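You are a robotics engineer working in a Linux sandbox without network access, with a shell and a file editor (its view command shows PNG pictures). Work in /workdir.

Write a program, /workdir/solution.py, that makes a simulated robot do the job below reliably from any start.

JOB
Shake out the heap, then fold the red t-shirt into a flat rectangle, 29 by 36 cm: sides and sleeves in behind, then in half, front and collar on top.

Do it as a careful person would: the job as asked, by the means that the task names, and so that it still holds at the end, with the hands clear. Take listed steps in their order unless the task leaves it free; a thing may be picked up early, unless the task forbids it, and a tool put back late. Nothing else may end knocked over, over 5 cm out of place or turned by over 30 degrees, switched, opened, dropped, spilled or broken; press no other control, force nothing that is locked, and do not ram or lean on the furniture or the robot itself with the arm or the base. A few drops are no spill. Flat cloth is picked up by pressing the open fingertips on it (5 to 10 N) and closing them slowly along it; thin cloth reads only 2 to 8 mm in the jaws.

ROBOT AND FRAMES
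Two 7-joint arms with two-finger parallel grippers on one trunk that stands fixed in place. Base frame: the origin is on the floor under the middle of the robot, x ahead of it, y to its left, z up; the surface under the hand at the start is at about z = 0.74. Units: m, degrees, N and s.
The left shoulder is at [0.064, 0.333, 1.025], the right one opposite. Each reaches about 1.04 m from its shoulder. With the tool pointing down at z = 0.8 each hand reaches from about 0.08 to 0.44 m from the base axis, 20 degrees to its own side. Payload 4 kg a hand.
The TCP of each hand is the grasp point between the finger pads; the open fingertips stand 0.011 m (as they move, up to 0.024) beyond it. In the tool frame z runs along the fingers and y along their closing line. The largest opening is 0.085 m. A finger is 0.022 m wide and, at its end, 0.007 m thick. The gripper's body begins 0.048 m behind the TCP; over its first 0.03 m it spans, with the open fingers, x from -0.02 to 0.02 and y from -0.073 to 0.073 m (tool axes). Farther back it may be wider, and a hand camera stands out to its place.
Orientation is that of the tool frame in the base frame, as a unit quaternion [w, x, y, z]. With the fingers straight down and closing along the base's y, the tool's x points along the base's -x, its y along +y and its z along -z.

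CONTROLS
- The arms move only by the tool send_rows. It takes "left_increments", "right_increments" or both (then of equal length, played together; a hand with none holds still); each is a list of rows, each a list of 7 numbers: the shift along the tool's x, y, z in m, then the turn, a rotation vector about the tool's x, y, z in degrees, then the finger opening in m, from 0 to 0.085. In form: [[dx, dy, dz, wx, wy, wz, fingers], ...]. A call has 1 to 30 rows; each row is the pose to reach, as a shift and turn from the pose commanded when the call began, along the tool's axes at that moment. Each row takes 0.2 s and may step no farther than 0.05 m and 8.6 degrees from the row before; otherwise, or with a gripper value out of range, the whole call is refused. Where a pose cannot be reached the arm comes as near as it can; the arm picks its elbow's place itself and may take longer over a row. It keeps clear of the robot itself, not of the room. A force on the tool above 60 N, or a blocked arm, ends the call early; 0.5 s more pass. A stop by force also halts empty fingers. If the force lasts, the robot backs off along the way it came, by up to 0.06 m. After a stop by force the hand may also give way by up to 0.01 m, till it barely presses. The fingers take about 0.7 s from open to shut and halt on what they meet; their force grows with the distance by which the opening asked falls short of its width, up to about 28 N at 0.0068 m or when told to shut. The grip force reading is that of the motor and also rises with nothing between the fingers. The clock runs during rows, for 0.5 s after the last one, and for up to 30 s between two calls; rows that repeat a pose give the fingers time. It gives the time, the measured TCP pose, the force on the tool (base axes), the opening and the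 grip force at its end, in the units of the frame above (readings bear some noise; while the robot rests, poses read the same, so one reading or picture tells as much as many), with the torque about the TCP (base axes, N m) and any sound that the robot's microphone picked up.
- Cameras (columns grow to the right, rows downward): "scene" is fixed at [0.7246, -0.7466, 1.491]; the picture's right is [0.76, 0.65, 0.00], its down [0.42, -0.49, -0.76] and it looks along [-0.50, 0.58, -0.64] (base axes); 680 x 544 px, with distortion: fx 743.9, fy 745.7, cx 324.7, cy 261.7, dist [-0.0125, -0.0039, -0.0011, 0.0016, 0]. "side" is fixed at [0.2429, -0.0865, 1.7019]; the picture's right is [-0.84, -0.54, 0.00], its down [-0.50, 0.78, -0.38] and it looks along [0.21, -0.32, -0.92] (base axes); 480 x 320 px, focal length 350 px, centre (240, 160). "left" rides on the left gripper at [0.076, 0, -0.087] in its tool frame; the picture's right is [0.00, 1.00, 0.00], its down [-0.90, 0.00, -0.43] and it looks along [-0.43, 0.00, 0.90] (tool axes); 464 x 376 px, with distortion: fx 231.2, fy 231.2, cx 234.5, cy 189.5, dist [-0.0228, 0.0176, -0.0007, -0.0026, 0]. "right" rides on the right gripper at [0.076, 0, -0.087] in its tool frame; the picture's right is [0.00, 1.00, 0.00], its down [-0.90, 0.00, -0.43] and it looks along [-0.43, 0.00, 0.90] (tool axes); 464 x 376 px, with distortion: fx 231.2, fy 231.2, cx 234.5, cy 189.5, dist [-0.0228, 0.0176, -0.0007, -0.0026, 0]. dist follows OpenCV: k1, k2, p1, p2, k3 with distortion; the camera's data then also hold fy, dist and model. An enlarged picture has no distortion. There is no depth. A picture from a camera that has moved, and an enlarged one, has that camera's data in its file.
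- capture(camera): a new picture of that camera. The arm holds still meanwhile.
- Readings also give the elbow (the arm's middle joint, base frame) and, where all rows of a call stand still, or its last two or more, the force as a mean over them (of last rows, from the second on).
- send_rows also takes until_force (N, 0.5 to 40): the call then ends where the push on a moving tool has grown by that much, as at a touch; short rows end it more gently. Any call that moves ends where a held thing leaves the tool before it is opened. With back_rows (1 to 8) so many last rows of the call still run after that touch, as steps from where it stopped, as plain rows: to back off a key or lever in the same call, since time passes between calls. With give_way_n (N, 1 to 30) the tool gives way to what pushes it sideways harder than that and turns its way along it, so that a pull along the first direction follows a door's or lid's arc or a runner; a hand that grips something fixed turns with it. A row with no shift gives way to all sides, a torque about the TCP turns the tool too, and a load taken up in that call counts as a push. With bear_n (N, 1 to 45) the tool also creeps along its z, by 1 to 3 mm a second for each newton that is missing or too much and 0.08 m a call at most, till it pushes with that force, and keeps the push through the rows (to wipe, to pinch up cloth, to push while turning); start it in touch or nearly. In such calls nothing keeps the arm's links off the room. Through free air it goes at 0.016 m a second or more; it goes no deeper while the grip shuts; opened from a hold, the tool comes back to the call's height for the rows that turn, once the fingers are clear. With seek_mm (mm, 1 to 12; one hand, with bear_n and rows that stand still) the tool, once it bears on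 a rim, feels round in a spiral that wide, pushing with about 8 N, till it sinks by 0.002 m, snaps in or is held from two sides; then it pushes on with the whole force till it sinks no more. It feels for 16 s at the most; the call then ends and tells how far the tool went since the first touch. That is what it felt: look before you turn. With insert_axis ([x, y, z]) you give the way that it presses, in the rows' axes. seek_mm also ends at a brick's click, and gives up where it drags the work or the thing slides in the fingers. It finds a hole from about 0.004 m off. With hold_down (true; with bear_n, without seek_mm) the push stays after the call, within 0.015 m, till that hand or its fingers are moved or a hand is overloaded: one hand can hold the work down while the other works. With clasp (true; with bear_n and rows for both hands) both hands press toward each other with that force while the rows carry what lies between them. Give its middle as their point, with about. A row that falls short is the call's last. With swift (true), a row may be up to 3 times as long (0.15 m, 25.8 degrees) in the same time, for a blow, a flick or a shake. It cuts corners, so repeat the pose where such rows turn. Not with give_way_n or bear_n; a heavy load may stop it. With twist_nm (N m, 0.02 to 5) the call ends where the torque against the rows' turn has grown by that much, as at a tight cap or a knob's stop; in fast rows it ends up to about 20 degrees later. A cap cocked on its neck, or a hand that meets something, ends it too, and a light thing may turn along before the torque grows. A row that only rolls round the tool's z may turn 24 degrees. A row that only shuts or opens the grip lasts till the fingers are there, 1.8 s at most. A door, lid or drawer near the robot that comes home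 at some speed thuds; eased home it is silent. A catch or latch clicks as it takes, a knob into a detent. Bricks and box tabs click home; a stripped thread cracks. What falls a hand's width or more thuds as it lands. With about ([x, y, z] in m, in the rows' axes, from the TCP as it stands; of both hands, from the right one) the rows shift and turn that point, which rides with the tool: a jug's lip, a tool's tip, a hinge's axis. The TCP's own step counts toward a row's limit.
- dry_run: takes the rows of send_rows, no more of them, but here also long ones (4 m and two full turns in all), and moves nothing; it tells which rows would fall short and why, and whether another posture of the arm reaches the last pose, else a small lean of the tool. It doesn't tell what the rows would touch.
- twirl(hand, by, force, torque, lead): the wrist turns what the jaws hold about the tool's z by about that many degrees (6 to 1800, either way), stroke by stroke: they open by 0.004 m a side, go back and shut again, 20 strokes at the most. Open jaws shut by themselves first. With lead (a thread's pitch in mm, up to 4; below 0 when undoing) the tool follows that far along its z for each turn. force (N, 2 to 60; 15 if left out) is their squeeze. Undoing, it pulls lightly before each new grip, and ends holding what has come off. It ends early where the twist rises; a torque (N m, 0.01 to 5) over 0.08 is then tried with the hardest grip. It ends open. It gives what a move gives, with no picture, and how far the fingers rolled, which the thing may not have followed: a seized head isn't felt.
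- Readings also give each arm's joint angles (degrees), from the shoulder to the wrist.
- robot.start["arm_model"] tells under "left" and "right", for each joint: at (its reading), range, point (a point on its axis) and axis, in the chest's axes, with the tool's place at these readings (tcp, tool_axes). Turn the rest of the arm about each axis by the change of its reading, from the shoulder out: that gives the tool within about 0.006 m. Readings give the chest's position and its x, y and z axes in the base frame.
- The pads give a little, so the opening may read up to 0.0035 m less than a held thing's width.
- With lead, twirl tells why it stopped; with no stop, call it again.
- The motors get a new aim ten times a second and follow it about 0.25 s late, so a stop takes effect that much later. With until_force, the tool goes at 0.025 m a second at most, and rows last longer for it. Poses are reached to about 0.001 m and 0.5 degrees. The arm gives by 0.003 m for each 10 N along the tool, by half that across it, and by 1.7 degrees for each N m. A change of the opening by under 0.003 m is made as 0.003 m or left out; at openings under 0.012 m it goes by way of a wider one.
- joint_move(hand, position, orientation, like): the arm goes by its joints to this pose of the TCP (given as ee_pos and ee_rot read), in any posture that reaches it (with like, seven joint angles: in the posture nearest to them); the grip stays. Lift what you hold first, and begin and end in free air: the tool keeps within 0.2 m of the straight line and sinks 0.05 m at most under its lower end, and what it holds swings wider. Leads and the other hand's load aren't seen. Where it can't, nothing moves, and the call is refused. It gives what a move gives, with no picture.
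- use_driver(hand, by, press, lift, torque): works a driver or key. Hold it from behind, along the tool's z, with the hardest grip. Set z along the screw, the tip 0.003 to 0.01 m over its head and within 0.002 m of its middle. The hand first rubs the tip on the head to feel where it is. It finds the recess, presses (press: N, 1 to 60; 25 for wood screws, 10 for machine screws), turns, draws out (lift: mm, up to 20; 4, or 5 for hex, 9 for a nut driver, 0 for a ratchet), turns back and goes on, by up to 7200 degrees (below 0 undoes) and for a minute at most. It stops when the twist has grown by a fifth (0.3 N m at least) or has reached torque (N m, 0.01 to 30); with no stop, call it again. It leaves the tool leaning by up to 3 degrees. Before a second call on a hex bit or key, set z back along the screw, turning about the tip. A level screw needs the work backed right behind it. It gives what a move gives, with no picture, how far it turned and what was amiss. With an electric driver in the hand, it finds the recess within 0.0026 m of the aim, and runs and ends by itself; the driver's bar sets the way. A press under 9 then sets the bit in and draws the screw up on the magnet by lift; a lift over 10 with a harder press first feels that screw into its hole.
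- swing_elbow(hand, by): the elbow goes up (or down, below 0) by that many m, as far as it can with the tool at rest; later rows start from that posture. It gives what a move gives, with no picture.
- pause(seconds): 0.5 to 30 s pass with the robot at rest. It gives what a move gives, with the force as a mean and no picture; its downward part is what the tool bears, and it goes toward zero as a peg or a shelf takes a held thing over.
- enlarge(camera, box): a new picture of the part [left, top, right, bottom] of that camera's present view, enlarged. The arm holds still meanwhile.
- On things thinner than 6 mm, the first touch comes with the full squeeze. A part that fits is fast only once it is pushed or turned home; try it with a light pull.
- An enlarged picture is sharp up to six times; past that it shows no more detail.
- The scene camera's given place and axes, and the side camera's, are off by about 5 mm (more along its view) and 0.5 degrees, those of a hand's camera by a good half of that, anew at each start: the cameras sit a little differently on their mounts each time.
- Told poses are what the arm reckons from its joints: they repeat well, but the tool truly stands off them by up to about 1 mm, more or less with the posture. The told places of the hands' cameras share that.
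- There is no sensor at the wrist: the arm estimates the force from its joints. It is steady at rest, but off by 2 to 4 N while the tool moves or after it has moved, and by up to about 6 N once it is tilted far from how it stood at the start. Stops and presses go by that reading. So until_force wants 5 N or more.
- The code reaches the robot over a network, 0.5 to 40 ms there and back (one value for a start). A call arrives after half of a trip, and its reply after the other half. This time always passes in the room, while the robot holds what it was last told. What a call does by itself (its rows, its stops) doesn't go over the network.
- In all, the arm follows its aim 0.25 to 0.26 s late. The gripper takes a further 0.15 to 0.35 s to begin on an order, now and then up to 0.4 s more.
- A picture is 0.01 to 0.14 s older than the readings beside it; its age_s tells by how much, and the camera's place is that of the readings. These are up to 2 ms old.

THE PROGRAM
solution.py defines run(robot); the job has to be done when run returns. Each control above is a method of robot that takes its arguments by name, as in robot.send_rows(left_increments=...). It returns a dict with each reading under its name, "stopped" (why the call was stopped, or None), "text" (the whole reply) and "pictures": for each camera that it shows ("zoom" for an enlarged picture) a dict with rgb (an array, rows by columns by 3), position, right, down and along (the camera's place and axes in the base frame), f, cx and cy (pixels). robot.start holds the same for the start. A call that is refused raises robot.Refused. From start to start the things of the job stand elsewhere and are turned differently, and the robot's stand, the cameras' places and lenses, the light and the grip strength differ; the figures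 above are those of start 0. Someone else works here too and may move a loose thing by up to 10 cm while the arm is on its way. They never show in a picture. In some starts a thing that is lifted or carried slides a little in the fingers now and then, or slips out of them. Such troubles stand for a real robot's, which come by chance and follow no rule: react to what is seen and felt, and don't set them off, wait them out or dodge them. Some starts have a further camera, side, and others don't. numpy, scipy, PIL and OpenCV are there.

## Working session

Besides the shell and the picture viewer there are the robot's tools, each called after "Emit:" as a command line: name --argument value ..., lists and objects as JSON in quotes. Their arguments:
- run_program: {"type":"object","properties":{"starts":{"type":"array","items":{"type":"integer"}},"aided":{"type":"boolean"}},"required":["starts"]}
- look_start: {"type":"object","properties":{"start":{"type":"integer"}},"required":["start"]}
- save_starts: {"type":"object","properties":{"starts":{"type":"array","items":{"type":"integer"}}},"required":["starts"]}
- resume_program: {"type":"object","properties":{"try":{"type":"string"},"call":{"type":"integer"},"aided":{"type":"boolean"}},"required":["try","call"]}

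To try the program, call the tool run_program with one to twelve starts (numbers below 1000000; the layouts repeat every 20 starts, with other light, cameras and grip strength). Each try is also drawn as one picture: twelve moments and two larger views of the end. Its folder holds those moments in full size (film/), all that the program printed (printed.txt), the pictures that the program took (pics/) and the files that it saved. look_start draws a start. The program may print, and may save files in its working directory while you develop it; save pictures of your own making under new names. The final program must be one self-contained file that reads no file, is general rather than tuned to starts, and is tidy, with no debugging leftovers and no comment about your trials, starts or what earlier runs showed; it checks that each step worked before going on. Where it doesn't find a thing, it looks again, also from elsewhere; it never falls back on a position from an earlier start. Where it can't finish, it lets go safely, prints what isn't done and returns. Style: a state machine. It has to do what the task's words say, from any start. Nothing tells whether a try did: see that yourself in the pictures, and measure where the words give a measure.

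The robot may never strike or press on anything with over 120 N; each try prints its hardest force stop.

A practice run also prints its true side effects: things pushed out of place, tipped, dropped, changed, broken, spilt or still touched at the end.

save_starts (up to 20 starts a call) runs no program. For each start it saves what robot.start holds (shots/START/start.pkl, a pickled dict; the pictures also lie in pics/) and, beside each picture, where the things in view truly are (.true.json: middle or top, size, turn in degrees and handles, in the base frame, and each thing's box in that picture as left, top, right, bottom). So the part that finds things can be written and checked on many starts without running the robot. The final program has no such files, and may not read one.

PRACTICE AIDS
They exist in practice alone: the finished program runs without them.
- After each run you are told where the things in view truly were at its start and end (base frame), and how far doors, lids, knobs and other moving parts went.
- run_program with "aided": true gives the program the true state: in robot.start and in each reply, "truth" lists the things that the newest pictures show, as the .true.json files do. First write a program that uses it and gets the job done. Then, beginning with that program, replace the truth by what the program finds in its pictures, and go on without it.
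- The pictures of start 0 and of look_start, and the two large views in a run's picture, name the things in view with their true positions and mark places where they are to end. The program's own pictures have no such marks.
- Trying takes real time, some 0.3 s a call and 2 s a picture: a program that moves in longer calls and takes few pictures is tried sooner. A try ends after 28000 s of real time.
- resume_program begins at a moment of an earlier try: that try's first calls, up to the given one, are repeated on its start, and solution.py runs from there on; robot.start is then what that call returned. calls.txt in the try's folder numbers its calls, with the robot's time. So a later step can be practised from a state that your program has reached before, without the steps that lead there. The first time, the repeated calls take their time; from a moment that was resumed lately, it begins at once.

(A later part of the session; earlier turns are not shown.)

```bash
cd /workdir; for d in runs/011_*; do echo $d; sed -E 's/F\[[^]]*\] o[0-9.]+ //g; s/ r[0-9]+ t[0-9.]+//' $d/log.txt | cut -c1-170; done
```

```text
runs/011_start2
#1 run/j0 9.3s |l [0.36 0.14 1.38] q[17,-2,-29,51,18,105,-30]
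#2 run/j0 6.8s |r [ 0.36 -0.18  1.38] q[6,-6,-26,54,9,103,-20]
CASE (0.47+0.43j) (0.47-0.25j)
#3 mv/s10 2.9s |l [0.47  0.428 0.928] q[-13,22,2,102,-1,56,-75] |r [ 0.472 -0.251  0.93 ] q[1,23,-13,101,6,56,73]
#4 mv/s1 1.6s |l [0.47  0.428 0.931] q[-13,22,2,101,-1,56,-75] |r [ 0.472 -0.251  0.93 ] q[1,23,-13,101,6,56,73]
#5 mv/s7 2.7s |l [0.472 0.319 1.338] q[-1,-25,-2,104,2,35,-92] |r [ 0.47  -0.36   1.339] q[-12,-25,1,104,-20,37,112]
#6 mv/s11 3.8s |l [0.598 0.317 0.931] q[1,36,-1,76,0,67,-91] |r [ 0.599 -0.361  0.932] q[-9,37,-10,76,6,67,89]
#7 mv/s9 3.5s |l [0.36 0.14 1.38] q[30,-2,-17,52,19,105,-30] |r [ 0.363 -0.179  1.38 ] q[-38,-10,-52,54,-4,103,-9]
CASE (0.47+0.08j) (0.47-0.6j)
#8 mv/s10 3.7s |l [0.47 0.08 0.93] q[20,31,-17,89,10,62,50] |r [ 0.469 -0.6    0.931] q[-49,33,-25,87,15,63,-69]
#9 mv/s1 1.5s |l [0.47 0.08 0.93] q[20,31,-17,89,10,62,50] |r [ 0.469 -0.6    0.931] q[-49,33,-25,87,15,63,-69]
#10 mv/s8 3.2s |l [0.47  0.322 1.337] q[-9,-26,-5,105,-10,35,98] |r [ 0.47  -0.361  1.339] q[-30,-25,-7,104,-36,42,-54]
#11 mv/s11 4.5s |l [0.6   0.32  0.931] q[-7,38,-14,76,9,68,82] |r [ 0.6   -0.361  0.931] q[-16,39,-23,76,15,68,-98]
#12 mv/s9 3.7s |l [0.361 0.142 1.38 ] q[10,-2,-34,52,17,105,-29] |r [ 0.36  -0.179  1.379] q[6,-6,-26,55,10,103,-20]
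CASE (0.8-0.08j) (0.27-0.09j)
#13 mv/s12 4.7s |l [ 0.788 -0.079  0.932] q[30,66,-25,26,41,65,-45] |r [ 0.27 -0.09  0.93] q[21,13,-33,118,9,51,-57]
#14 mv/s1 1.9s |l [ 0.788 -0.079  0.931] q[30,66,-25,26,41,65,-45] |r [ 0.27 -0.09  0.93] q[21,13,-33,118,9,51,-57]
#15 mv/s12 5.2s |l [0.472 0.236 1.441] q[12,-17,-12,80,24,56,-118] |r [ 0.471 -0.278  1.438] q[-28,-22,-20,82,-14,53,96]
#16 mv/s11 4.0s |l [0.598 0.241 0.932] q[9,37,-1,75,1,68,-100] |r [ 0.599 -0.281  0.933] q[-12,41,-32,75,22,70,69]
#17 mv/s9 3.3s |l [0.363 0.141 1.38 ] q[31,-2,-16,52,18,105,-30] |r [ 0.36 -0.18  1.38] q[-30,-10,-47,54,-2,102,-11]
CASE (0.38-0.08j) (0.62-0.4j)
#18 mv/s11 3.9s |l [ 0.379 -0.08   0.93 ] q[44,35,-14,80,9,66,-6] |r [ 0.62  -0.401  0.928] q[-24,44,-33,69,23,73,-62]
#19 mv/s1 2.3s |l [ 0.378 -0.08   0.93 ] q[44,35,-14,81,9,66,-6] |r [ 0.62  -0.401  0.93 ] q[-24,44,-33,69,23,73,-62]
#20 mv/s10 3.8s |l [0.469 0.182 1.44 ] q[6,-14,-26,78,29,59,54] |r [ 0.468 -0.219  1.439] q[32,-16,-5,80,38,61,-128]
#21 mv/s11 3.8s |l [0.6   0.184 0.932] q[8,40,-14,71,10,70,68] |r [ 0.598 -0.221  0.93 ] q[17,38,10,74,-6,68,-96]
#22 mv/s9 2.8s |l [0.359 0.14  1.379] q[18,-2,-28,52,17,105,-29] |r [ 0.36  -0.181  1.38 ] q[38,-6,-2,55,15,104,-24]
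CASE (0.42+0.28j) (0.42-0.3j)
#23 mv/s9 4.2s |l [0.42  0.281 0.93 ] q[1,16,-8,111,3,53,79] |r [ 0.423 -0.3    0.93 ] q[19,16,18,112,-6,53,92]
#24 mv/s1 1.6s |l [0.42  0.281 0.93 ] q[1,16,-8,111,3,53,79] |r [ 0.423 -0.3    0.93 ] q[19,16,18,112,-6,53,92]
#25 mv/s7 2.6s |l [0.47  0.27  1.439] q[2,-20,-10,82,11,53,76] |r [ 0.472 -0.312  1.44 ] q[19,-21,5,82,17,54,75]
#26 mv/s11 3.8s |l [0.599 0.272 0.933] q[1,37,-8,75,6,68,80] |r [ 0.602 -0.31   0.932] q[13,37,19,77,-13,68,97]
#27 mv/s8 3.8s |l [0.359 0.14  1.378] q[18,-2,-27,52,17,104,-29] |r [ 0.362 -0.18   1.379] q[-7,-6,-35,54,7,103,-18]
runs/011_start3
#1 run/j0 9.0s |l [0.36 0.14 1.38] q[23,-2,-23,51,18,105,-30]
#2 run/j0 6.9s |r [ 0.36 -0.18  1.38] q[4,-6,-28,55,9,103,-20]
CASE (0.47+0.43j) (0.47-0.25j)
#3 mv/s10 2.9s |l [0.47  0.428 0.929] q[-9,22,7,102,-3,56,-73] |r [ 0.469 -0.249  0.93 ] q[1,23,-13,102,6,56,74]
#4 mv/s1 1.6s |l [0.47  0.429 0.931] q[-9,22,7,101,-3,57,-73] |r [ 0.47  -0.249  0.93 ] q[1,23,-13,102,6,56,74]
#5 mv/s3 1.8s |l [0.499 0.321 1.   ] q[4,14,4,100,-1,57,-90] |r [ 0.5   -0.358  1.   ] q[-12,15,-11,99,3,57,91]
   swing left 0.8 [  4.  14.   4. 100.  -1.  57. -90.] None t: 23.0 left_ee_pos: [0.4989, 0.3207, 0.9999] left_ee_rot: [0.056, 0.706, 0.704, 0.055] left_force: 
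   swing right 0.9 [-12.  15. -11.  99.   3.  57.  91.] None t: 23.9 left_ee_pos: [0.4989, 0.3208, 0.9998] left_ee_rot: [0.056, 0.706, 0.704, 0.055] left_force: 
#8 mv/s4 2.1s |l [0.471 0.318 1.339] q[2,-25,-1,104,5,35,-96] |r [ 0.47  -0.361  1.339] q[-11,-25,1,104,-19,37,111]
#9 mv/s11 3.9s |l [0.601 0.318 0.932] q[3,36,3,76,-2,67,-90] |r [ 0.598 -0.359  0.932] q[-8,37,-8,76,5,68,89]
#10 mv/s9 3.6s |l [0.359 0.141 1.38 ] q[33,-3,-14,52,18,105,-30] |r [ 0.359 -0.18   1.378] q[-32,-11,-47,55,-4,102,-10]
CASE (0.47+0.08j) (0.47-0.6j)
#11 mv/s10 2.8s |l [0.47 0.08 0.93] q[23,30,-13,89,7,61,53] |r [ 0.469 -0.601  0.93 ] q[-46,32,-20,87,12,63,-66]
#12 mv/s1 1.8s |l [0.47 0.08 0.93] q[23,30,-13,90,7,61,53] |r [ 0.469 -0.601  0.93 ] q[-46,32,-20,87,12,63,-66]
#13 mv/s4 2.2s |l [0.5   0.319 1.   ] q[-6,15,-9,99,3,57,86] |r [ 0.5   -0.361  1.   ] q[-25,16,-27,99,9,57,-94]
   swing left 0.8 [-6. 15. -9. 99.  3. 57. 86.] None t: 41.1 left_ee_pos: [0.5002, 0.3182, 1.0002] left_ee_rot: [0.054, -0.704, 0.706, -0.055] left_force
   swing right 0.8 [-25.  16. -27.  99.   9.  57. -94.] None t: 41.9 left_ee_pos: [0.5002, 0.3183, 1.0001] left_ee_rot: [0.054, -0.704, 0.706, -0.055] left_force
#16 mv/s4 2.2s |l [0.469 0.322 1.339] q[-4,-26,-3,105,-4,35,92] |r [ 0.471 -0.36   1.338] q[-27,-25,-6,104,-33,41,-57]
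#17 mv/s11 4.4s |l [0.598 0.322 0.931] q[-3,37,-6,77,4,67,86] |r [ 0.6   -0.359  0.932] q[-14,38,-19,76,12,68,-96]
#18 mv/s9 3.6s |l [0.362 0.141 1.38 ] q[18,-2,-27,51,17,105,-29] |r [ 0.36  -0.18   1.379] q[9,-6,-24,55,10,102,-20]
CASE (0.8-0.08j) (0.27-0.09j)
#19 mv/s12 4.0s |l [ 0.791 -0.079  0.932] q[30,66,-21,24,37,65,-44] |r [ 0.268 -0.091  0.93 ] q[22,12,-31,118,8,51,-56]
#20 mv/s1 1.5s |l [ 0.791 -0.079  0.932] q[30,66,-21,24,37,65,-44] |r [ 0.268 -0.091  0.93 ] q[22,12,-31,118,8,51,-56]
#21 mv/s7 3.3s |l [0.499 0.241 1.001] q[9,16,-5,98,4,58,-106] |r [ 0.501 -0.281  1.002] q[-41,51,-97,97,58,87,31]
   swing left 0.8 [   9.   16.   -5.   98.    4.   58. -106.] None t: 61.7 left_ee_pos: [0.499, 0.2406, 1.0009] left_ee_rot: [0.057, 0.704, 0.706, 0.057] left_force: [
   swing right 3.5 [ -3.  15. -13.  98.   6.  58.  78.] None t: 65.2 left_ee_pos: [0.4989, 0.2406, 1.0008] left_ee_rot: [0.057, 0.704, 0.706, 0.057] left_force: 
#24 mv/s5 2.3s |l [0.473 0.242 1.438] q[9,-18,-12,80,20,55,-114] |r [ 0.47  -0.282  1.439] q[-3,-20,-10,82,5,52,81]
#25 mv/s11 3.9s |l [0.6   0.243 0.932] q[7,38,-3,74,2,68,-101] |r [ 0.598 -0.282  0.931] q[0,37,-8,76,5,67,81]
#26 mv/s9 2.6s |l [0.36  0.139 1.379] q[30,-2,-18,52,19,105,-31] |r [ 0.361 -0.179  1.38 ] q[-30,-9,-48,54,-1,102,-12]
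CASE (0.38-0.08j) (0.62-0.4j)
#27 mv/s11 3.2s |l [ 0.378 -0.08   0.93 ] q[42,36,-18,81,11,66,-7] |r [ 0.619 -0.404  0.93 ] q[-24,44,-32,70,23,73,-62]
#28 mv/s1 1.3s |l [ 0.378 -0.08   0.931] q[42,36,-18,81,11,66,-7] |r [ 0.619 -0.404  0.931] q[-24,44,-32,70,23,73,-62]
#29 mv/s5 2.6s |l [0.499 0.182 1.   ] q[-5,22,-35,94,18,62,54] |r [ 0.501 -0.221  1.   ] q[24,16,11,97,-1,58,-103]
   swing left 1.3 [  6.  19. -20.  94.  12.  60.  60.] None t: 82.4 left_ee_pos: [0.4992, 0.1821, 1.0001] left_ee_rot: [-0.054, 0.707, -0.703, 0.055] left_force
   swing right 0.8 [  24.   16.   11.   97.   -1.   58. -103.] None t: 83.2 left_ee_pos: [0.4993, 0.1822, 1.0] left_ee_rot: [-0.054, 0.707, -0.703, 0.055] left_force: [
#32 mv/s5 1.6s |l [0.469 0.181 1.44 ] q[7,-14,-26,77,30,60,54] |r [ 0.471 -0.222  1.439] q[31,-16,-4,79,36,62,-127]
#33 mv/s11 3.7s |l [0.604 0.185 0.931] q[8,40,-13,71,10,70,69] |r [ 0.606 -0.22   0.934] q[16,38,9,73,-6,68,-97]
#34 mv/s9 3.4s |l [0.363 0.139 1.381] q[20,-1,-26,51,18,105,-30] |r [ 0.36  -0.18   1.378] q[37,-6,-2,56,15,104,-24]
CASE (0.42+0.28j) (0.42-0.3j)
#35 mv/s9 3.4s |l [0.421 0.282 0.931] q[6,16,-2,111,1,53,82] |r [ 0.422 -0.302  0.931] q[18,16,18,112,-6,53,92]
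#36 mv/s1 1.9s |l [0.421 0.282 0.931] q[6,16,-2,111,1,53,82] |r [ 0.422 -0.302  0.931] q[18,15,18,112,-6,53,92]
#37 mv/s2 1.0s |l [0.5   0.272 1.   ] q[6,15,-2,99,2,58,80] |r [ 0.5   -0.312  1.   ] q[16,15,17,100,-5,58,93]
   swing left 0.8 [ 6. 15. -2. 99.  2. 57. 80.] None t: 99.0 left_ee_pos: [0.5, 0.2721, 1.0006] left_ee_rot: [-0.056, 0.707, -0.702, 0.058] left_force: [
   swing right 0.8 [ 16.  14.  17. 100.  -5.  57.  93.] None t: 99.8 left_ee_pos: [0.5, 0.2721, 1.0006] left_ee_rot: [-0.056, 0.707, -0.702, 0.058] left_force: [
#40 mv/s5 1.5s |l [0.47  0.271 1.44 ] q[7,-19,-8,81,14,54,73] |r [ 0.469 -0.311  1.44 ] q[20,-21,5,82,18,55,74]
#41 mv/s11 3.8s |l [0.602 0.274 0.932] q[6,37,0,76,0,67,84] |r [ 0.604 -0.312  0.932] q[13,37,20,76,-13,68,98]
#42 mv/s8 3.9s |l [0.362 0.139 1.378] q[28,-2,-19,52,18,105,-30] |r [ 0.36  -0.181  1.378] q[-9,-7,-35,55,6,102,-17]
```

```bash
cd /workdir && wc -l dev/*.py && cat dev/core.py
```

```text
   777 dev/core.py
   651 dev/core_008.py
    76 dev/dbg.py
    24 dev/e1.py
    65 dev/e2.py
    35 dev/e3.py
    90 dev/e4.py
   137 dev/e5.py
    34 dev/e6.py
    29 dev/fake.py
    37 dev/kin.py
    62 dev/lib0.py
    97 dev/lib1.py
   137 dev/lib2.py
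    41 dev/rec.py
     9 dev/sheet.py
     9 dev/t1.py
    18 dev/t2.py
    17 dev/tops.py
     3 dev/x1.py
    35 dev/x2.py
    25 dev/x3.py
  2408 total
"""Shake out the heaped red t-shirt, spread it and fold it to 29 by 36 cm.

Points on the table are complex numbers x + iy in the base frame. Points on the shirt are
complex too: the real part runs towards the collar, the imaginary part across the chest.
"""
from collections import namedtuple

import cv2
import numpy as np
from scipy.ndimage import gaussian_filter1d
from scipy.spatial.transform import Rotation

HANDS = ("left", "right")
SIDE = {"left": 1, "right": -1}
OTHER = {"left": "right", "right": "left"}
SHOULDER = {hand: 0.06 + 0.33j * SIDE[hand] for hand in HANDS}
SHOULDER_Z, UPPER_ARM, FOREARM, HAND_LENGTH = 1.025, 0.421, 0.314, 0.31
TABLE_Z = 0.74
MID_Y = -0.02
SHELF_X, SHELF_Z, MAST_GAP = 0.6, 1.18, 0.22
WORKSPACE = [0.2, -0.85, TABLE_Z + 0.015], [0.94, 0.75, 1.7]
WIDE, PINCH, SHUT = 0.085, 0.045, 0.0
FINGERTIP = 0.0215
LEANS = (np.arange(-96, 97, 3)[:, None] + 1j * np.arange(-96, 97, 3)).ravel()
TIME_LIMIT = 1900

FOLDED_WIDTH, FOLDED_LENGTH = 0.29, 0.36
HALF_OUTLINE = np.array([-0.018, -0.016 + 0.03j, -0.010 + 0.056j, 0.076j, -0.016 + 0.091j,
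                         -0.070 + 0.2j, -0.172 + 0.36j, -0.285 + 0.275j, -0.27 + 0.228j,
                         -0.66 + 0.223j, -0.66])
SEAM, CUFF, HEM_CORNER = HALF_OUTLINE[[5, 6, 9]]

CELL, MAP_CORNER, MAP_SHAPE = 0.002, 1.06 + 0.66j, (480, 860)
MAP = MAP_CORNER - CELL * (np.arange(MAP_SHAPE[0])[:, None] + 1j * np.arange(MAP_SHAPE[1]))
STEP = 0.004

Goal = namedtuple("Goal", "position rotation opening", defaults=(None, None, None))


# ---------------------------------------------------------------- geometry

def unit(z):
    return z / abs(z)


def dot(a, b):
    return (a * np.conj(b)).real


def xyz(point, z):
    return np.array([point.real, point.imag, z])


def flat(position):
    return position[0] + 1j * position[1]


def mirror(point, origin, direction):
    return origin + direction * np.conj((point - origin) / direction)


def resample(points):
    arc = np.r_[0, np.cumsum(abs(np.diff(points)))]
    at = np.arange(0, arc[-1], STEP)
    return np.interp(at, arc, points.real) + 1j * np.interp(at, arc, points.imag)


def tool(heading, lean=0j):
    """Fingers down with the camera towards heading, then tipped by lean (degrees) its way."""
    upright = Rotation.from_euler("xz", [np.pi, np.angle(heading)])
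    return Rotation.from_rotvec([lean.imag, -lean.real, 0], degrees=True) * upright


def outward(hand, point):
    return unit(point - SHOULDER[hand])


def easy_lean(hand, position, wanted=0j, level=None):
    """The lean nearest to the wanted one that suits the arm and keeps the wrist off shelf and mast.

    A lean along the direction level is avoided as far as can be.
    """
    tilt, way = np.radians(abs(LEANS)), np.angle(LEANS)
    fingers = np.c_[np.sin(tilt) * np.cos(way), np.sin(tilt) * np.sin(way), -np.cos(tilt)]
    wrist = position - HAND_LENGTH * fingers
    arm = wrist - xyz(SHOULDER[hand], SHOULDER_Z)
    reach = np.linalg.norm(arm, axis=1)
    arm /= reach[:, None]
    sag = xyz(outward(hand, flat(position)), -1)
    sag = sag - (arm @ sag)[:, None] * arm
    sag /= np.linalg.norm(sag, axis=1)[:, None]
    inner = np.arccos(np.clip((FOREARM**2 + reach**2 - UPPER_ARM**2) / (2 * FOREARM * reach), -1, 1))
    bend = np.cos(inner) * (arm * fingers).sum(1) + np.sin(inner) * (sag * fingers).sum(1)
    strains = (reach - 0.71, 0.29 - reach, (np.cos(np.radians(102)) - bend) / 5,
               np.minimum(wrist[:, 0] - SHELF_X, wrist[:, 2] - SHELF_Z), MAST_GAP - abs(flat(wrist.T)))
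    cost = abs(LEANS - wanted) ** 2 + 1e6 * np.maximum(strains, 0).sum(0)
    if level is not None:
        cost += 8 * dot(LEANS, level) ** 2
    return LEANS[np.argmin(cost)]


def easy_goal(hand, point, z, heading, lean=0j, opening=None):
    position = xyz(point, z)
    return Goal(position, tool(heading, easy_lean(hand, position, lean)), opening)


def free_goal(hand, point, z, pitch=0, opening=None):
    """A pose with the wrist at ease, the fingers pitched away from the shoulder."""
    heading = outward(hand, point)
    return easy_goal(hand, point, z, heading, pitch * heading, opening)


# ---------------------------------------------------------------- seeing

def project(picture, points):
    rays = points - picture["position"]
    depth = np.maximum(rays @ picture["along"], 1e-3)
    x, y = rays @ picture["right"] / depth, rays @ picture["down"] / depth
    k1, k2, p1, p2, _ = picture.get("dist", [0] * 5)
    r = np.minimum(x * x + y * y, 4)
    scale = 1 + k1 * r + k2 * r * r
    u = x * scale + 2 * p1 * x * y + p2 * (r + 2 * x * x)
    v = y * scale + p1 * (r + 2 * y * y) + 2 * p2 * x * y
    return ((u * picture["f"] + picture["cx"]).astype(np.float32),
            (v * picture.get("fy", picture["f"]) + picture["cy"]).astype(np.float32))


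def past_fingers(picture):
    """The pixels of a hand camera that its own open fingers leave free."""
    free = np.ones(picture["rgb"].shape[:2], np.uint8)
    finger = np.array([[70, 25], [112, 25], [150, 80], [250, 100], [250, 200], [0, 200],
                       [0, 125], [92, 125], [70, 70]])
    for side in (1, -1):
        cv2.fillPoly(free, [(finger * [side, 1] + [picture["cx"], picture["cy"]]).astype(np.int32)], 0)
    return free


def top_view(pictures, z):
    """The pictures laid on the plane at height z, each where it looks down most steeply."""
    points = np.dstack([MAP.real, MAP.imag, np.full(MAP_SHAPE, z)])
    image, best = np.zeros(MAP_SHAPE + (3,), np.uint8), np.zeros(MAP_SHAPE)
    for picture in pictures:
        u, v = project(picture, points)
        rays = points - picture["position"]
        steep = -rays[..., 2] / np.linalg.norm(rays, axis=2)
        steep *= cv2.remap(past_fingers(picture), u, v, cv2.INTER_NEAREST) * (rays @ picture["along"] > 0.05)
        better = steep > best
        image[better] = cv2.remap(picture["rgb"], u, v, cv2.INTER_CUBIC)[better]
        best[better] = steep[better]
    return image


def redness(image):
    colour = cv2.GaussianBlur(image.astype(np.float32), (0, 0), 0.8)
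    return (colour[..., 0] - 2 * colour[..., 1] + colour[..., 2]) / (colour.sum(2) + 25)


def top_edge(reach):
    """The shirt's outline from the middle of the neck to both sides, anticlockwise."""
    half = resample(HALF_OUTLINE)[:round(reach / STEP) + 1]
    return np.r_[np.conj(half[:0:-1]), half]


class View:
    """The red cloth as seen from above."""

    def __init__(self, pictures, z=TABLE_Z + 0.008):
        self.image = top_view(pictures, z)
        red = cv2.morphologyEx((redness(self.image) > 0.14).astype(np.uint8), cv2.MORPH_OPEN, np.ones((3, 3)))
        contours, _ = cv2.findContours(red, cv2.RETR_EXTERNAL, cv2.CHAIN_APPROX_NONE)
        self.area = 0.0
        if not contours:
            return
        contour = max(contours, key=cv2.contourArea)
        self.mask = cv2.fillPoly(np.zeros_like(red), [contour], 1) > 0
        self.cloth = MAP[self.mask]
        self.area = len(self.cloth) * CELL**2
        self.print = MAP[(cv2.erode(self.mask.astype(np.uint8), np.ones((9, 9))) > 0) & (red == 0)]
        edge = MAP[contour[:, 0, 1], contour[:, 0, 0]]
        if (edge.conj() * np.roll(edge, -1)).imag.sum() < 0:
            edge = edge[::-1]
        edge = gaussian_filter1d(edge, 1.5, mode="wrap")
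        self.edge = resample(np.r_[edge, edge[0]])

    def farthest(self, point):
        return self.edge[np.argmax(abs(self.edge - point))]

    def extreme(self, direction):
        return self.edge[np.argmax(dot(self.edge, direction))]

    def nearest(self, point):
        return self.edge[np.argmin(abs(self.edge - point))]

    def inward(self, tip):
        return unit(self.cloth[abs(self.cloth - tip) < 0.05].mean() - tip)

    def match(self, shape, give=0.0):
        """For a piece of outline centred on each edge point: its misfit, turn and origin.

        The share give of any gentle bending is not counted as misfit.
        """
        count = len(shape)
        pieces = self.edge[(np.arange(len(self.edge))[:, None] + np.arange(count) - count // 2) % len(self.edge)]
        middles = pieces.mean(1)
        pieces, centred = pieces - middles[:, None], shape - shape.mean()
        turns = unit(pieces @ centred.conj())
        errors = ((pieces / turns[:, None] - centred) / unit(np.gradient(shape))).imag
        bends = np.linalg.qr(np.vander(np.linspace(-1, 1, count), 4))[0]
        misfits = np.sqrt(((errors - give * errors @ bends @ bends.T) ** 2).mean(1))
        return misfits, turns, middles - turns * shape.mean()

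    def is_square(self, corner):
        """Whether the outline makes a clean right angle at this edge point."""
        index, steps = np.argmin(abs(self.edge - corner)), np.arange(10, 36)
        before, after = (self.edge[(index + way * steps) % len(self.edge)].mean() - corner for way in (-1, 1))
        return 72 < np.degrees(np.angle(before / after)) < 106


class Shirt:
    """The shirt's parts in a view, found from its collar and shoulders.

    If it is known which way the collar should point, it is sought only that way.
    """

    def __init__(self, view, expected=None):
        self.view = view
        misfits, turns, origins = view.match(top_edge(0.18), give=0.75)
        if expected:
            misfits[dot(turns, expected) < 0.85] = np.inf
        self.neck = int(np.argmin(misfits))
        self.misfit, self.up, self.origin = misfits[self.neck], turns[self.neck], origins[self.neck]
        self.found = self.misfit < (0.0045 if expected else 0.0036)
        self.near = 1 if (1j * self.up).real < 0 else -1
        self.face_up = np.sum(abs(view.print - self.place(-0.17)) < 0.15) > 60

    def place(self, point, side=1):
        return self.origin + self.up * (point.real + 1j * side * point.imag)

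    def own(self, point):
        return (point - self.origin) / self.up

    def shoulder(self, across, side):
        """The point of the top edge that lies so far from the shirt's middle line."""
        edge = self.view.edge[(self.neck + side * np.arange(80)) % len(self.view.edge)]
        return edge[np.argmin(abs(side * self.own(edge).imag - across))]

    def hem_corner(self):
        """The near corner of the hem, or None unless it lies out flat."""
        edge, side = self.view.edge, self.near
        corner = edge[np.argmax(dot(edge, self.up * (-1 + 1j * side)))]
        length = abs(corner - self.shoulder(SEAM.imag, side))
        across = side * self.own(corner).imag
        if abs(self.up.imag) > 0.9 and 0.54 < length < 0.66 and across > 0.1 and self.view.is_square(corner):
            return corner
        return None


class Strip:
    """A shirt whose far side is folded in, measured from that fold."""

    def __init__(self, view, up):
        self.view = view
        middle = view.cloth.mean()
        far = view.edge[(view.edge.real > middle.real) & (abs(view.edge.imag - middle.imag) < 0.22)]
        slope, offset = np.polyfit(far.imag, far.real, 1)
        self.waviness = np.std(far.real - slope * far.imag)
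        self.origin = offset + (slope + 1j) * middle.imag
        self.up, self.across = unit(slope + 1j) * np.sign(up.imag), unit(-1 + 1j * slope)
        self.edge = self.own(view.edge)
        self.top, self.length = self.edge.real.max(), np.ptp(self.edge.real)

    def own(self, point):
        return dot(point - self.origin, self.up) + 1j * dot(point - self.origin, self.across)

    def place(self, point):
        return self.origin + point.real * self.up + point.imag * self.across

    def width(self, below_top):
        return self.edge.imag[abs(self.top - below_top - self.edge.real) < 0.015].max()

    def top_edge(self, across):
        return self.edge.real[abs(self.edge.imag - across) < 0.01].max() + 1j * across


# ---------------------------------------------------------------- moving

class Arms:
    """Both arms, moved through goals in the base frame."""

    def __init__(self, robot):
        self.robot, self.reading = robot, robot.start
        self.opening = {hand: WIDE if self.gap(hand) > 0.02 else SHUT for hand in HANDS}

    def call(self, control, **arguments):
        reply = getattr(self.robot, control)(**arguments)
        if "left_ee_pos" in reply:
            self.reading = reply
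        return reply

    def position(self, hand):
        return np.array(self.reading[hand + "_ee_pos"])

    def point(self, hand):
        return flat(self.position(hand))

    def rotation(self, hand):
        return Rotation.from_quat(np.roll(self.reading[hand + "_ee_rot"], -1))

    def lean(self, hand):
        fingers = self.rotation(hand).apply([0, 0, 1])
        return np.degrees(np.arccos(np.clip(-fingers[2], -1, 1))) * np.exp(1j * np.angle(flat(fingers)))

    def heading(self, hand):
        return flat((tool(1, 0j) * tool(1, self.lean(hand)).inv() * self.rotation(hand)).apply([1, 0, 0]))

    def gap(self, hand):
        return self.reading[hand + "_opening"]

    def holding(self, hands=HANDS):
        return all(0.0008 < self.gap(hand) < 0.03 for hand in hands)

    def span(self):
        return np.linalg.norm(self.position("left") - self.position("right"))

    def shifted(self, hand, shift=0j, rise=0.0, opening=None):
        return Goal(self.position(hand) + xyz(shift, rise), None, opening)

    def picture(self, camera):
        return self.call("capture", camera=camera)["pictures"][camera]

    def rows(self, legs, step, turn):
        """For each row, the number of its leg and each hand's full goal."""
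        now = {hand: Goal(self.position(hand), self.rotation(hand), self.opening[hand])
               for hand in HANDS if any(hand in leg for leg in legs)}
        rows = []
        for number, leg in enumerate(legs):
            goals = {hand: Goal(*(old if new is None else new for old, new in zip(now[hand], leg.get(hand, Goal()))))
                     for hand in now}
            goals = {hand: goal._replace(position=np.clip(goal.position, *WORKSPACE)) for hand, goal in goals.items()}
            shifts = {hand: goals[hand].position - now[hand].position for hand in now}
            turns = {hand: (now[hand].rotation.inv() * goals[hand].rotation).as_rotvec() for hand in now}
            count = int(np.ceil(max(leg.get("rows", 1),
                                    *(np.linalg.norm(shift) / step for shift in shifts.values()),
                                    *(np.degrees(np.linalg.norm(by)) / turn for by in turns.values()))))
            for part in np.arange(1, count + 1) / count:
                rows.append((number, {hand: Goal(now[hand].position + part * shifts[hand],
< truncated lines 371-491 >
...turn False
        arms.move({**{hand: Goal() for hand in points}, "rows": 3},
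                  {hand: Goal(opening=SHUT) for hand in points}, bear_n=7)
        if any(arms.gap(hand) > 0.014 for hand in points):
            arms.move({hand: Goal(opening=SHUT) for hand in points})
        return arms.holding(points)

    def pinch_tip(self, hand, view, tip):
        inward = view.inward(tip)
        heading = inward * easy_heading(hand, [(tip, inward)])
        return self.pinch({hand: tip + 0.02 * inward}, {hand: heading})

    def pinch_pair(self, first, second):
        """Pinch two points with the ridges in line."""
        points = share_out(first, second)
        ridge = unit(points["left"] - points["right"])
        return self.pinch(points, {hand: ridge * easy_heading(hand, [(points[hand], ridge), (0.5 + 0.28j * SIDE[hand], 1j)])
                                   for hand in HANDS})

    def release(self, hands=HANDS, wipe=0j):
        """Let go, stroke the pinched edge flat along wipe and lift the fingers off."""
        arms = self.arms
        arms.move({hand: Goal(opening=0.035) for hand in hands})
        legs = [{hand: easy_goal(hand, arms.point(hand) + part * wipe, arms.position(hand)[2] + rise,
                                 arms.heading(hand), arms.lean(hand)) for hand in hands}
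                for part, rise in ((1, 0), (1.2, 0.06))]
        arms.move({**legs[0], "rows": 2}, legs[1])

    def shake(self, hands):
        arms, high, low = self.arms, {}, {}
        for hand in hands:
            position, rotation = arms.position(hand), arms.rotation(hand)
            fingers = rotation.apply([0, 0, 1])
            axis = np.cross(fingers, [0, 0, -1])
            flick = Rotation.from_rotvec(20 * axis / np.linalg.norm(axis), degrees=True)
            high[hand] = Goal(position, rotation)
            low[hand] = Goal(position + HAND_LENGTH * (flick.apply(fingers) - fingers), flick * rotation)
        arms.move(*[low, high] * 3, pace=3)
        return arms.holding(hands)

    def shake_and_trail(self, hand):
        """Hang the shirt from one hand, shake it and trail it along the table; the view of it."""
        arms, side, other = self.arms, SIDE[hand], OTHER[hand]
        start, end = (-0.40, 0.43) if hand == "left" else (0.28, -0.60)
        lifted = arms.move({hand: free_goal(hand, 0.47 + 1j * (arms.point(hand).imag / 2 - 0.05 * side), 1.2, 20),
                            other: park_goal(other)},
                           {hand: free_goal(hand, 0.45 - 0.16j * side, 1.64, 90)}, pace=2)
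        if not (lifted and arms.holding([hand]) and self.shake([hand])):
            return None
        watch = 0.33 + 1j * (start + 0.15 * side)
        heading = np.sqrt(outward(other, watch))
        arrived = arms.move({hand: free_goal(hand, 0.47 + 1j * start, 1.53, 90)},
                            {hand: free_goal(hand, 0.47 + 1j * (start + 0.3 * side), 1.33, 55)},
                            {hand: free_goal(hand, 0.47 + 1j * end, TABLE_Z + 0.06),
                             other: Goal(xyz(watch, 1.3), tool(heading, 30 * heading))}, pace=2)
        return View([arms.picture(other)]) if arrived and arms.holding([hand]) else None

    def shake_and_lay(self, drop, far, taut=None, middle=MID_Y):
        """Lift the shirt with both hands, shake it and lay it down away from the robot.

        It hangs down by drop and its held edge ends at x = far. With taut, the hands first pull
        it tight, going no farther apart than that.
        """
        arms = self.arms
        line = arms.point("left") - arms.point("right")
        headings = {hand: 1j if dot(arms.heading(hand), line) > 0 else -1j for hand in HANDS}
        span, top = arms.span() - 0.02 * bool(taut), TABLE_Z + drop + 0.12

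        def both(x, z, pitch):
            return {hand: easy_goal(hand, x + 1j * (middle + SIDE[hand] * span / 2), z, headings[hand], pitch)
                    for hand in HANDS}

        lifted = arms.move({hand: arms.shifted(hand, rise=0.05) for hand in HANDS},
                           both(0.5, 1.0, 10), both(0.47, top, 65), pace=2)
        if not (lifted and arms.holding()):
            return False
        if taut:
            arms.move({hand: arms.shifted(hand, 0.5j * SIDE[hand] * max(0.02, taut - span)) for hand in HANDS},
                      until_force=6)
            span = arms.span() - 0.015
            arms.move(both(0.47, top, 65), pace=2)
        if not (arms.holding() and self.shake(HANDS)):
            return False
        arrived = arms.move(both(0.25, top - 0.06, 60), both(0.25, TABLE_Z + drop, 55),
                            both((0.25 + far) / 2, TABLE_Z + drop * 0.54, 25), both(far, TABLE_Z + 0.04, 0), pace=2)
        if not (arrived and arms.holding()):
            return False
        self.release()
        return True

    def carry_over(self, targets, height, wipe):
        """Carry what both hands pinch over in an arc and leave it at the targets."""
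        arms, legs = self.arms, []
        for angle in np.linspace(0, np.pi, 9)[1:]:
            leg, part = {}, (1 - np.cos(angle)) / 2
            for hand in HANDS:
                way = targets[hand] - arms.point(hand)
                z = TABLE_Z + 0.026 + part * height + 0.36 * abs(way) * np.sin(angle)
                leg[hand] = easy_goal(hand, arms.point(hand) + part * way, z, arms.heading(hand), arms.lean(hand))
            legs.append(leg)
        if not (arms.move(*legs) and arms.holding()):
            return False
        self.release(wipe=wipe)
        return True

    def put_down(self):
        """Lay whatever is held on the table and let go."""
        arms = self.arms
        hands = [hand for hand in HANDS if arms.holding([hand])]
        if hands and max(arms.position(hand)[2] for hand in hands) > TABLE_Z + 0.12:
            width = min(arms.span(), 0.5) / 2 * (len(hands) - 1)
            goals = {hand: park_goal(hand) for hand in HANDS}
            goals.update({hand: free_goal(hand, 0.58 + 1j * SIDE[hand] * width, TABLE_Z + 0.08) for hand in hands})
            arms.move(goals, pace=2)
        self.release()


# ---------------------------------------------------------------- the job

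class Job:
    """The state machine: each state acts, checks and returns the next state."""

    def __init__(self, robot):
        self.hands = Handling(robot)
        self.arms = self.hands.arms
        self.view = self.shirt = None
        self.holder = None
        self.up = None
        self.heaps = self.passes = self.surveys = self.misses = 0
        self.undone = "the shirt is not shaken out or folded"

    def late(self):
        return self.arms.reading["t"] > TIME_LIMIT

    def begin(self):
        for hand in HANDS:
            self.arms.joint_move(hand, look_goal(hand))
        return self.survey

    def survey(self):
        """Look at the shirt and choose the step that brings it nearer to lying flat, front up."""
        self.view = self.hands.look()
        self.surveys += 1
        if self.view.area < 0.01:
            return self.search
        if self.late():
            return None
        expected, self.up = self.up, None
        if self.view.area < 0.15 or self.surveys > 7:
            return self.pick_up
        shirt = self.shirt = Shirt(self.view, expected)
        if not shirt.found:
            return self.pick_up
        if shirt.hem_corner() is None:
            return self.lay_by_shoulders
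        if shirt.face_up and self.view.area > 0.28:
            return self.fold_first_side
        return self.turn_over

    def search(self):
        for shift in (-0.35j, 0.25j, 0.12, -0.1):
            self.view = self.hands.look(shift=shift)
            if self.view.area >= 0.01:
                return None if self.late() else self.pick_up
        self.undone = "the shirt is nowhere to be seen"
        return None

    def retry(self, state):
        """After a pinch that caught nothing: let go and try again, or start afresh."""
        self.hands.put_down()
        self.misses += 1
        return state if self.misses % 3 else self.start_afresh

    def recover(self):
        """After a carry that went wrong: go on from the hand that still holds, if only one does."""
        self.up, self.passes = None, 0
        holders = [hand for hand in HANDS if self.arms.holding([hand])]
        if len(holders) == 1 and not self.late() and holders[0] != self.holder:
            self.holder = holders[0]
            return self.shake_out
        self.hands.put_down()
        return self.survey

    def start_afresh(self):
        self.surveys = np.inf
        return self.survey

    def pick_up(self):
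        """Pinch a tip of the shirt: the nearest one if it is laid out, else one after another."""
        self.heaps += 1
        self.passes = 0
        laid_out = self.view.area > 0.1 and self.heaps % 4
        tip = self.view.extreme(-1 if laid_out else np.exp(2.4j * self.heaps))
        if not 0.24 < tip.real < 0.8:
            tip = self.view.nearest(0.5 + 0.3j * (-1) ** self.heaps + 1j * self.view.cloth.mean().imag)
        self.holder = "left" if tip.imag > -0.2 else "right"
        return self.shake_out if self.hands.pinch_tip(self.holder, self.view, tip) else self.retry(self.start_afresh)

    def shake_out(self):
        """Shake the shirt from one hand and pass on to its far end, until two opposite tips are held."""
        holder, other = self.holder, OTHER[self.holder]
        view = self.hands.shake_and_trail(holder)
        if view is None or view.area < 0.02:
            return self.recover
        if not self.hands.pinch_tip(other, view, view.farthest(self.arms.point(holder))):
            return self.retry(self.start_afresh)
        self.passes += 1
        if self.arms.span() > 0.68 or self.passes == 4:
            return self.lay_by_tips
        self.hands.release([holder])
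        self.holder = other
        return self.shake_out

    def lay_by_tips(self):
        """Lay the shirt doubled between two opposite tips, which brings its shoulders to light."""
        self.holder, self.surveys = None, 0
        return self.survey if self.hands.shake_and_lay(0.48, 0.72, taut=0.85) else self.recover

    def lay_by_shoulders(self):
        """Hang the shirt by its shoulders and lay it down, which opens the hem."""
        shirt = self.shirt
        if not self.hands.pinch_pair(*(shirt.shoulder(0.19, side) - 0.022 * shirt.up for side in (1, -1))):
            return self.retry(self.survey)
        if not self.hands.shake_and_lay(0.58, 0.82, middle=self.OFFSET):
            return self.recover
        self.seam = self.arms.point("right")
        return self.lay_by_side

    OFFSET = 0.1

    def lay_by_side(self):
        """Hang the shirt by its right edge and lay it down across the table, which opens a sleeve."""
        view = self.view = self.hands.look()
        if view.area < 0.18:
            return self.survey
        corner, seam = view.extreme(-1 - 1j), view.nearest(self.seam + 0.02)
        if not (view.is_square(corner) and 0.52 < abs(seam - corner) < 0.68):
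            return self.survey
        return self.hold_and_lay(seam, corner, -1j)

    def turn_over(self):
        shirt = self.shirt
        return self.hold_and_lay(shirt.shoulder(SEAM.imag, shirt.near), shirt.hem_corner(), shirt.up)

    def hold_and_lay(self, seam, corner, up):
        if not self.hands.pinch_pair(seam + 0.022 * unit(corner - seam), corner + 0.025 * self.view.inward(corner)):
            return self.retry(self.survey)
        self.up = 1j * np.sign(up.imag)
        return self.survey if self.hands.shake_and_lay(0.58, 0.82, taut=0.68) else self.recover

    def fold_first_side(self):
        """Turn the shirt face down by its fold line, so that this side falls in behind."""
        shirt, side = self.shirt, self.shirt.near
        top = shirt.shoulder(FOLDED_WIDTH / 2 - 0.005, side)
        hem = self.view.nearest(shirt.hem_corner() - 1j * side * shirt.up * (HEM_CORNER.imag - FOLDED_WIDTH / 2))
        along = unit(hem - top)
        self.up = 1j * np.sign(shirt.up.imag)
        if not self.hands.pinch_pair(top + 0.022 * along, hem - 0.018 * along):
            return self.retry(self.survey)
        return self.fold_second_side if self.hands.shake_and_lay(0.51, 0.745, taut=0.68) else self.recover

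    def fold_second_side(self):
        """Fold the near side and its sleeve over onto the back."""
        view = self.view = self.hands.look()
        if view.area < 0.23:
            return self.survey
        strip = Strip(view, self.up)
        corner, cuff = view.extreme(strip.across - strip.up), view.extreme(strip.across + 0.3 * strip.up)
        if not (strip.waviness < 0.008 and 0.62 < strip.length < 0.71 and view.is_square(corner)
                and abs(strip.own(corner).imag - 0.37) < 0.04 and strip.own(cuff).imag > 0.45):
            return self.survey
        points = share_out(cuff + 0.025 * view.inward(cuff), corner + 0.025 * view.inward(corner))
        line = strip.place(1j * FOLDED_WIDTH)
        targets = {hand: mirror(point, line, strip.up) - 0.025 * strip.across for hand, point in points.items()}
        headings = {hand: strip.up * easy_heading(hand, [(points[hand], strip.up), (targets[hand], strip.up)])
                    for hand in HANDS}
        if not self.hands.pinch(points, headings):
            return self.retry(self.fold_second_side)
        return self.fold_in_half if self.hands.carry_over(targets, 0.016, -0.04 * strip.across) else self.recover

    def fold_in_half(self):
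        """Carry the shoulders over onto the hem, which brings front and collar on top."""
        view = self.view = self.hands.look(TABLE_Z + 0.012)
        if view.area < 0.15:
            return self.start_afresh
        strip = Strip(view, self.up)
        widths = np.array([strip.width(part * strip.length) for part in np.linspace(0.15, 0.95, 9)])
        if abs(widths - FOLDED_WIDTH).max() > 0.03 or not 0.62 < strip.length < 0.71:
            return self.start_afresh
        far, near = (strip.place(strip.top_edge(widths[0] / 2 + side * self.GRIP) - 0.022) for side in (-1, 1))
        far_hand = "left" if strip.up.imag > 0 else "right"
        points = {far_hand: far, OTHER[far_hand]: near}
        line = strip.place(strip.top - (FOLDED_LENGTH - 0.01) + 0j)
        targets = {hand: mirror(point, line, strip.across) + self.SHORT * strip.up for hand, point in points.items()}
        heading = unit(far - near)
        if not self.hands.pinch(points, dict.fromkeys(HANDS, heading), {far_hand: 0j, OTHER[far_hand]: 18 * heading}):
            return self.retry(self.fold_in_half)
        return self.inspect if self.hands.carry_over(targets, 0.025, -self.WIPE * strip.up) else self.recover

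    GRIP, SHORT, WIPE = 0.12, 0.03, 0.06

    def inspect(self):
        self.view = self.hands.look(TABLE_Z + 0.02)
        return None


def run(robot):
    job = Job(robot)
    state = job.begin
    while state:
        state = state()
```

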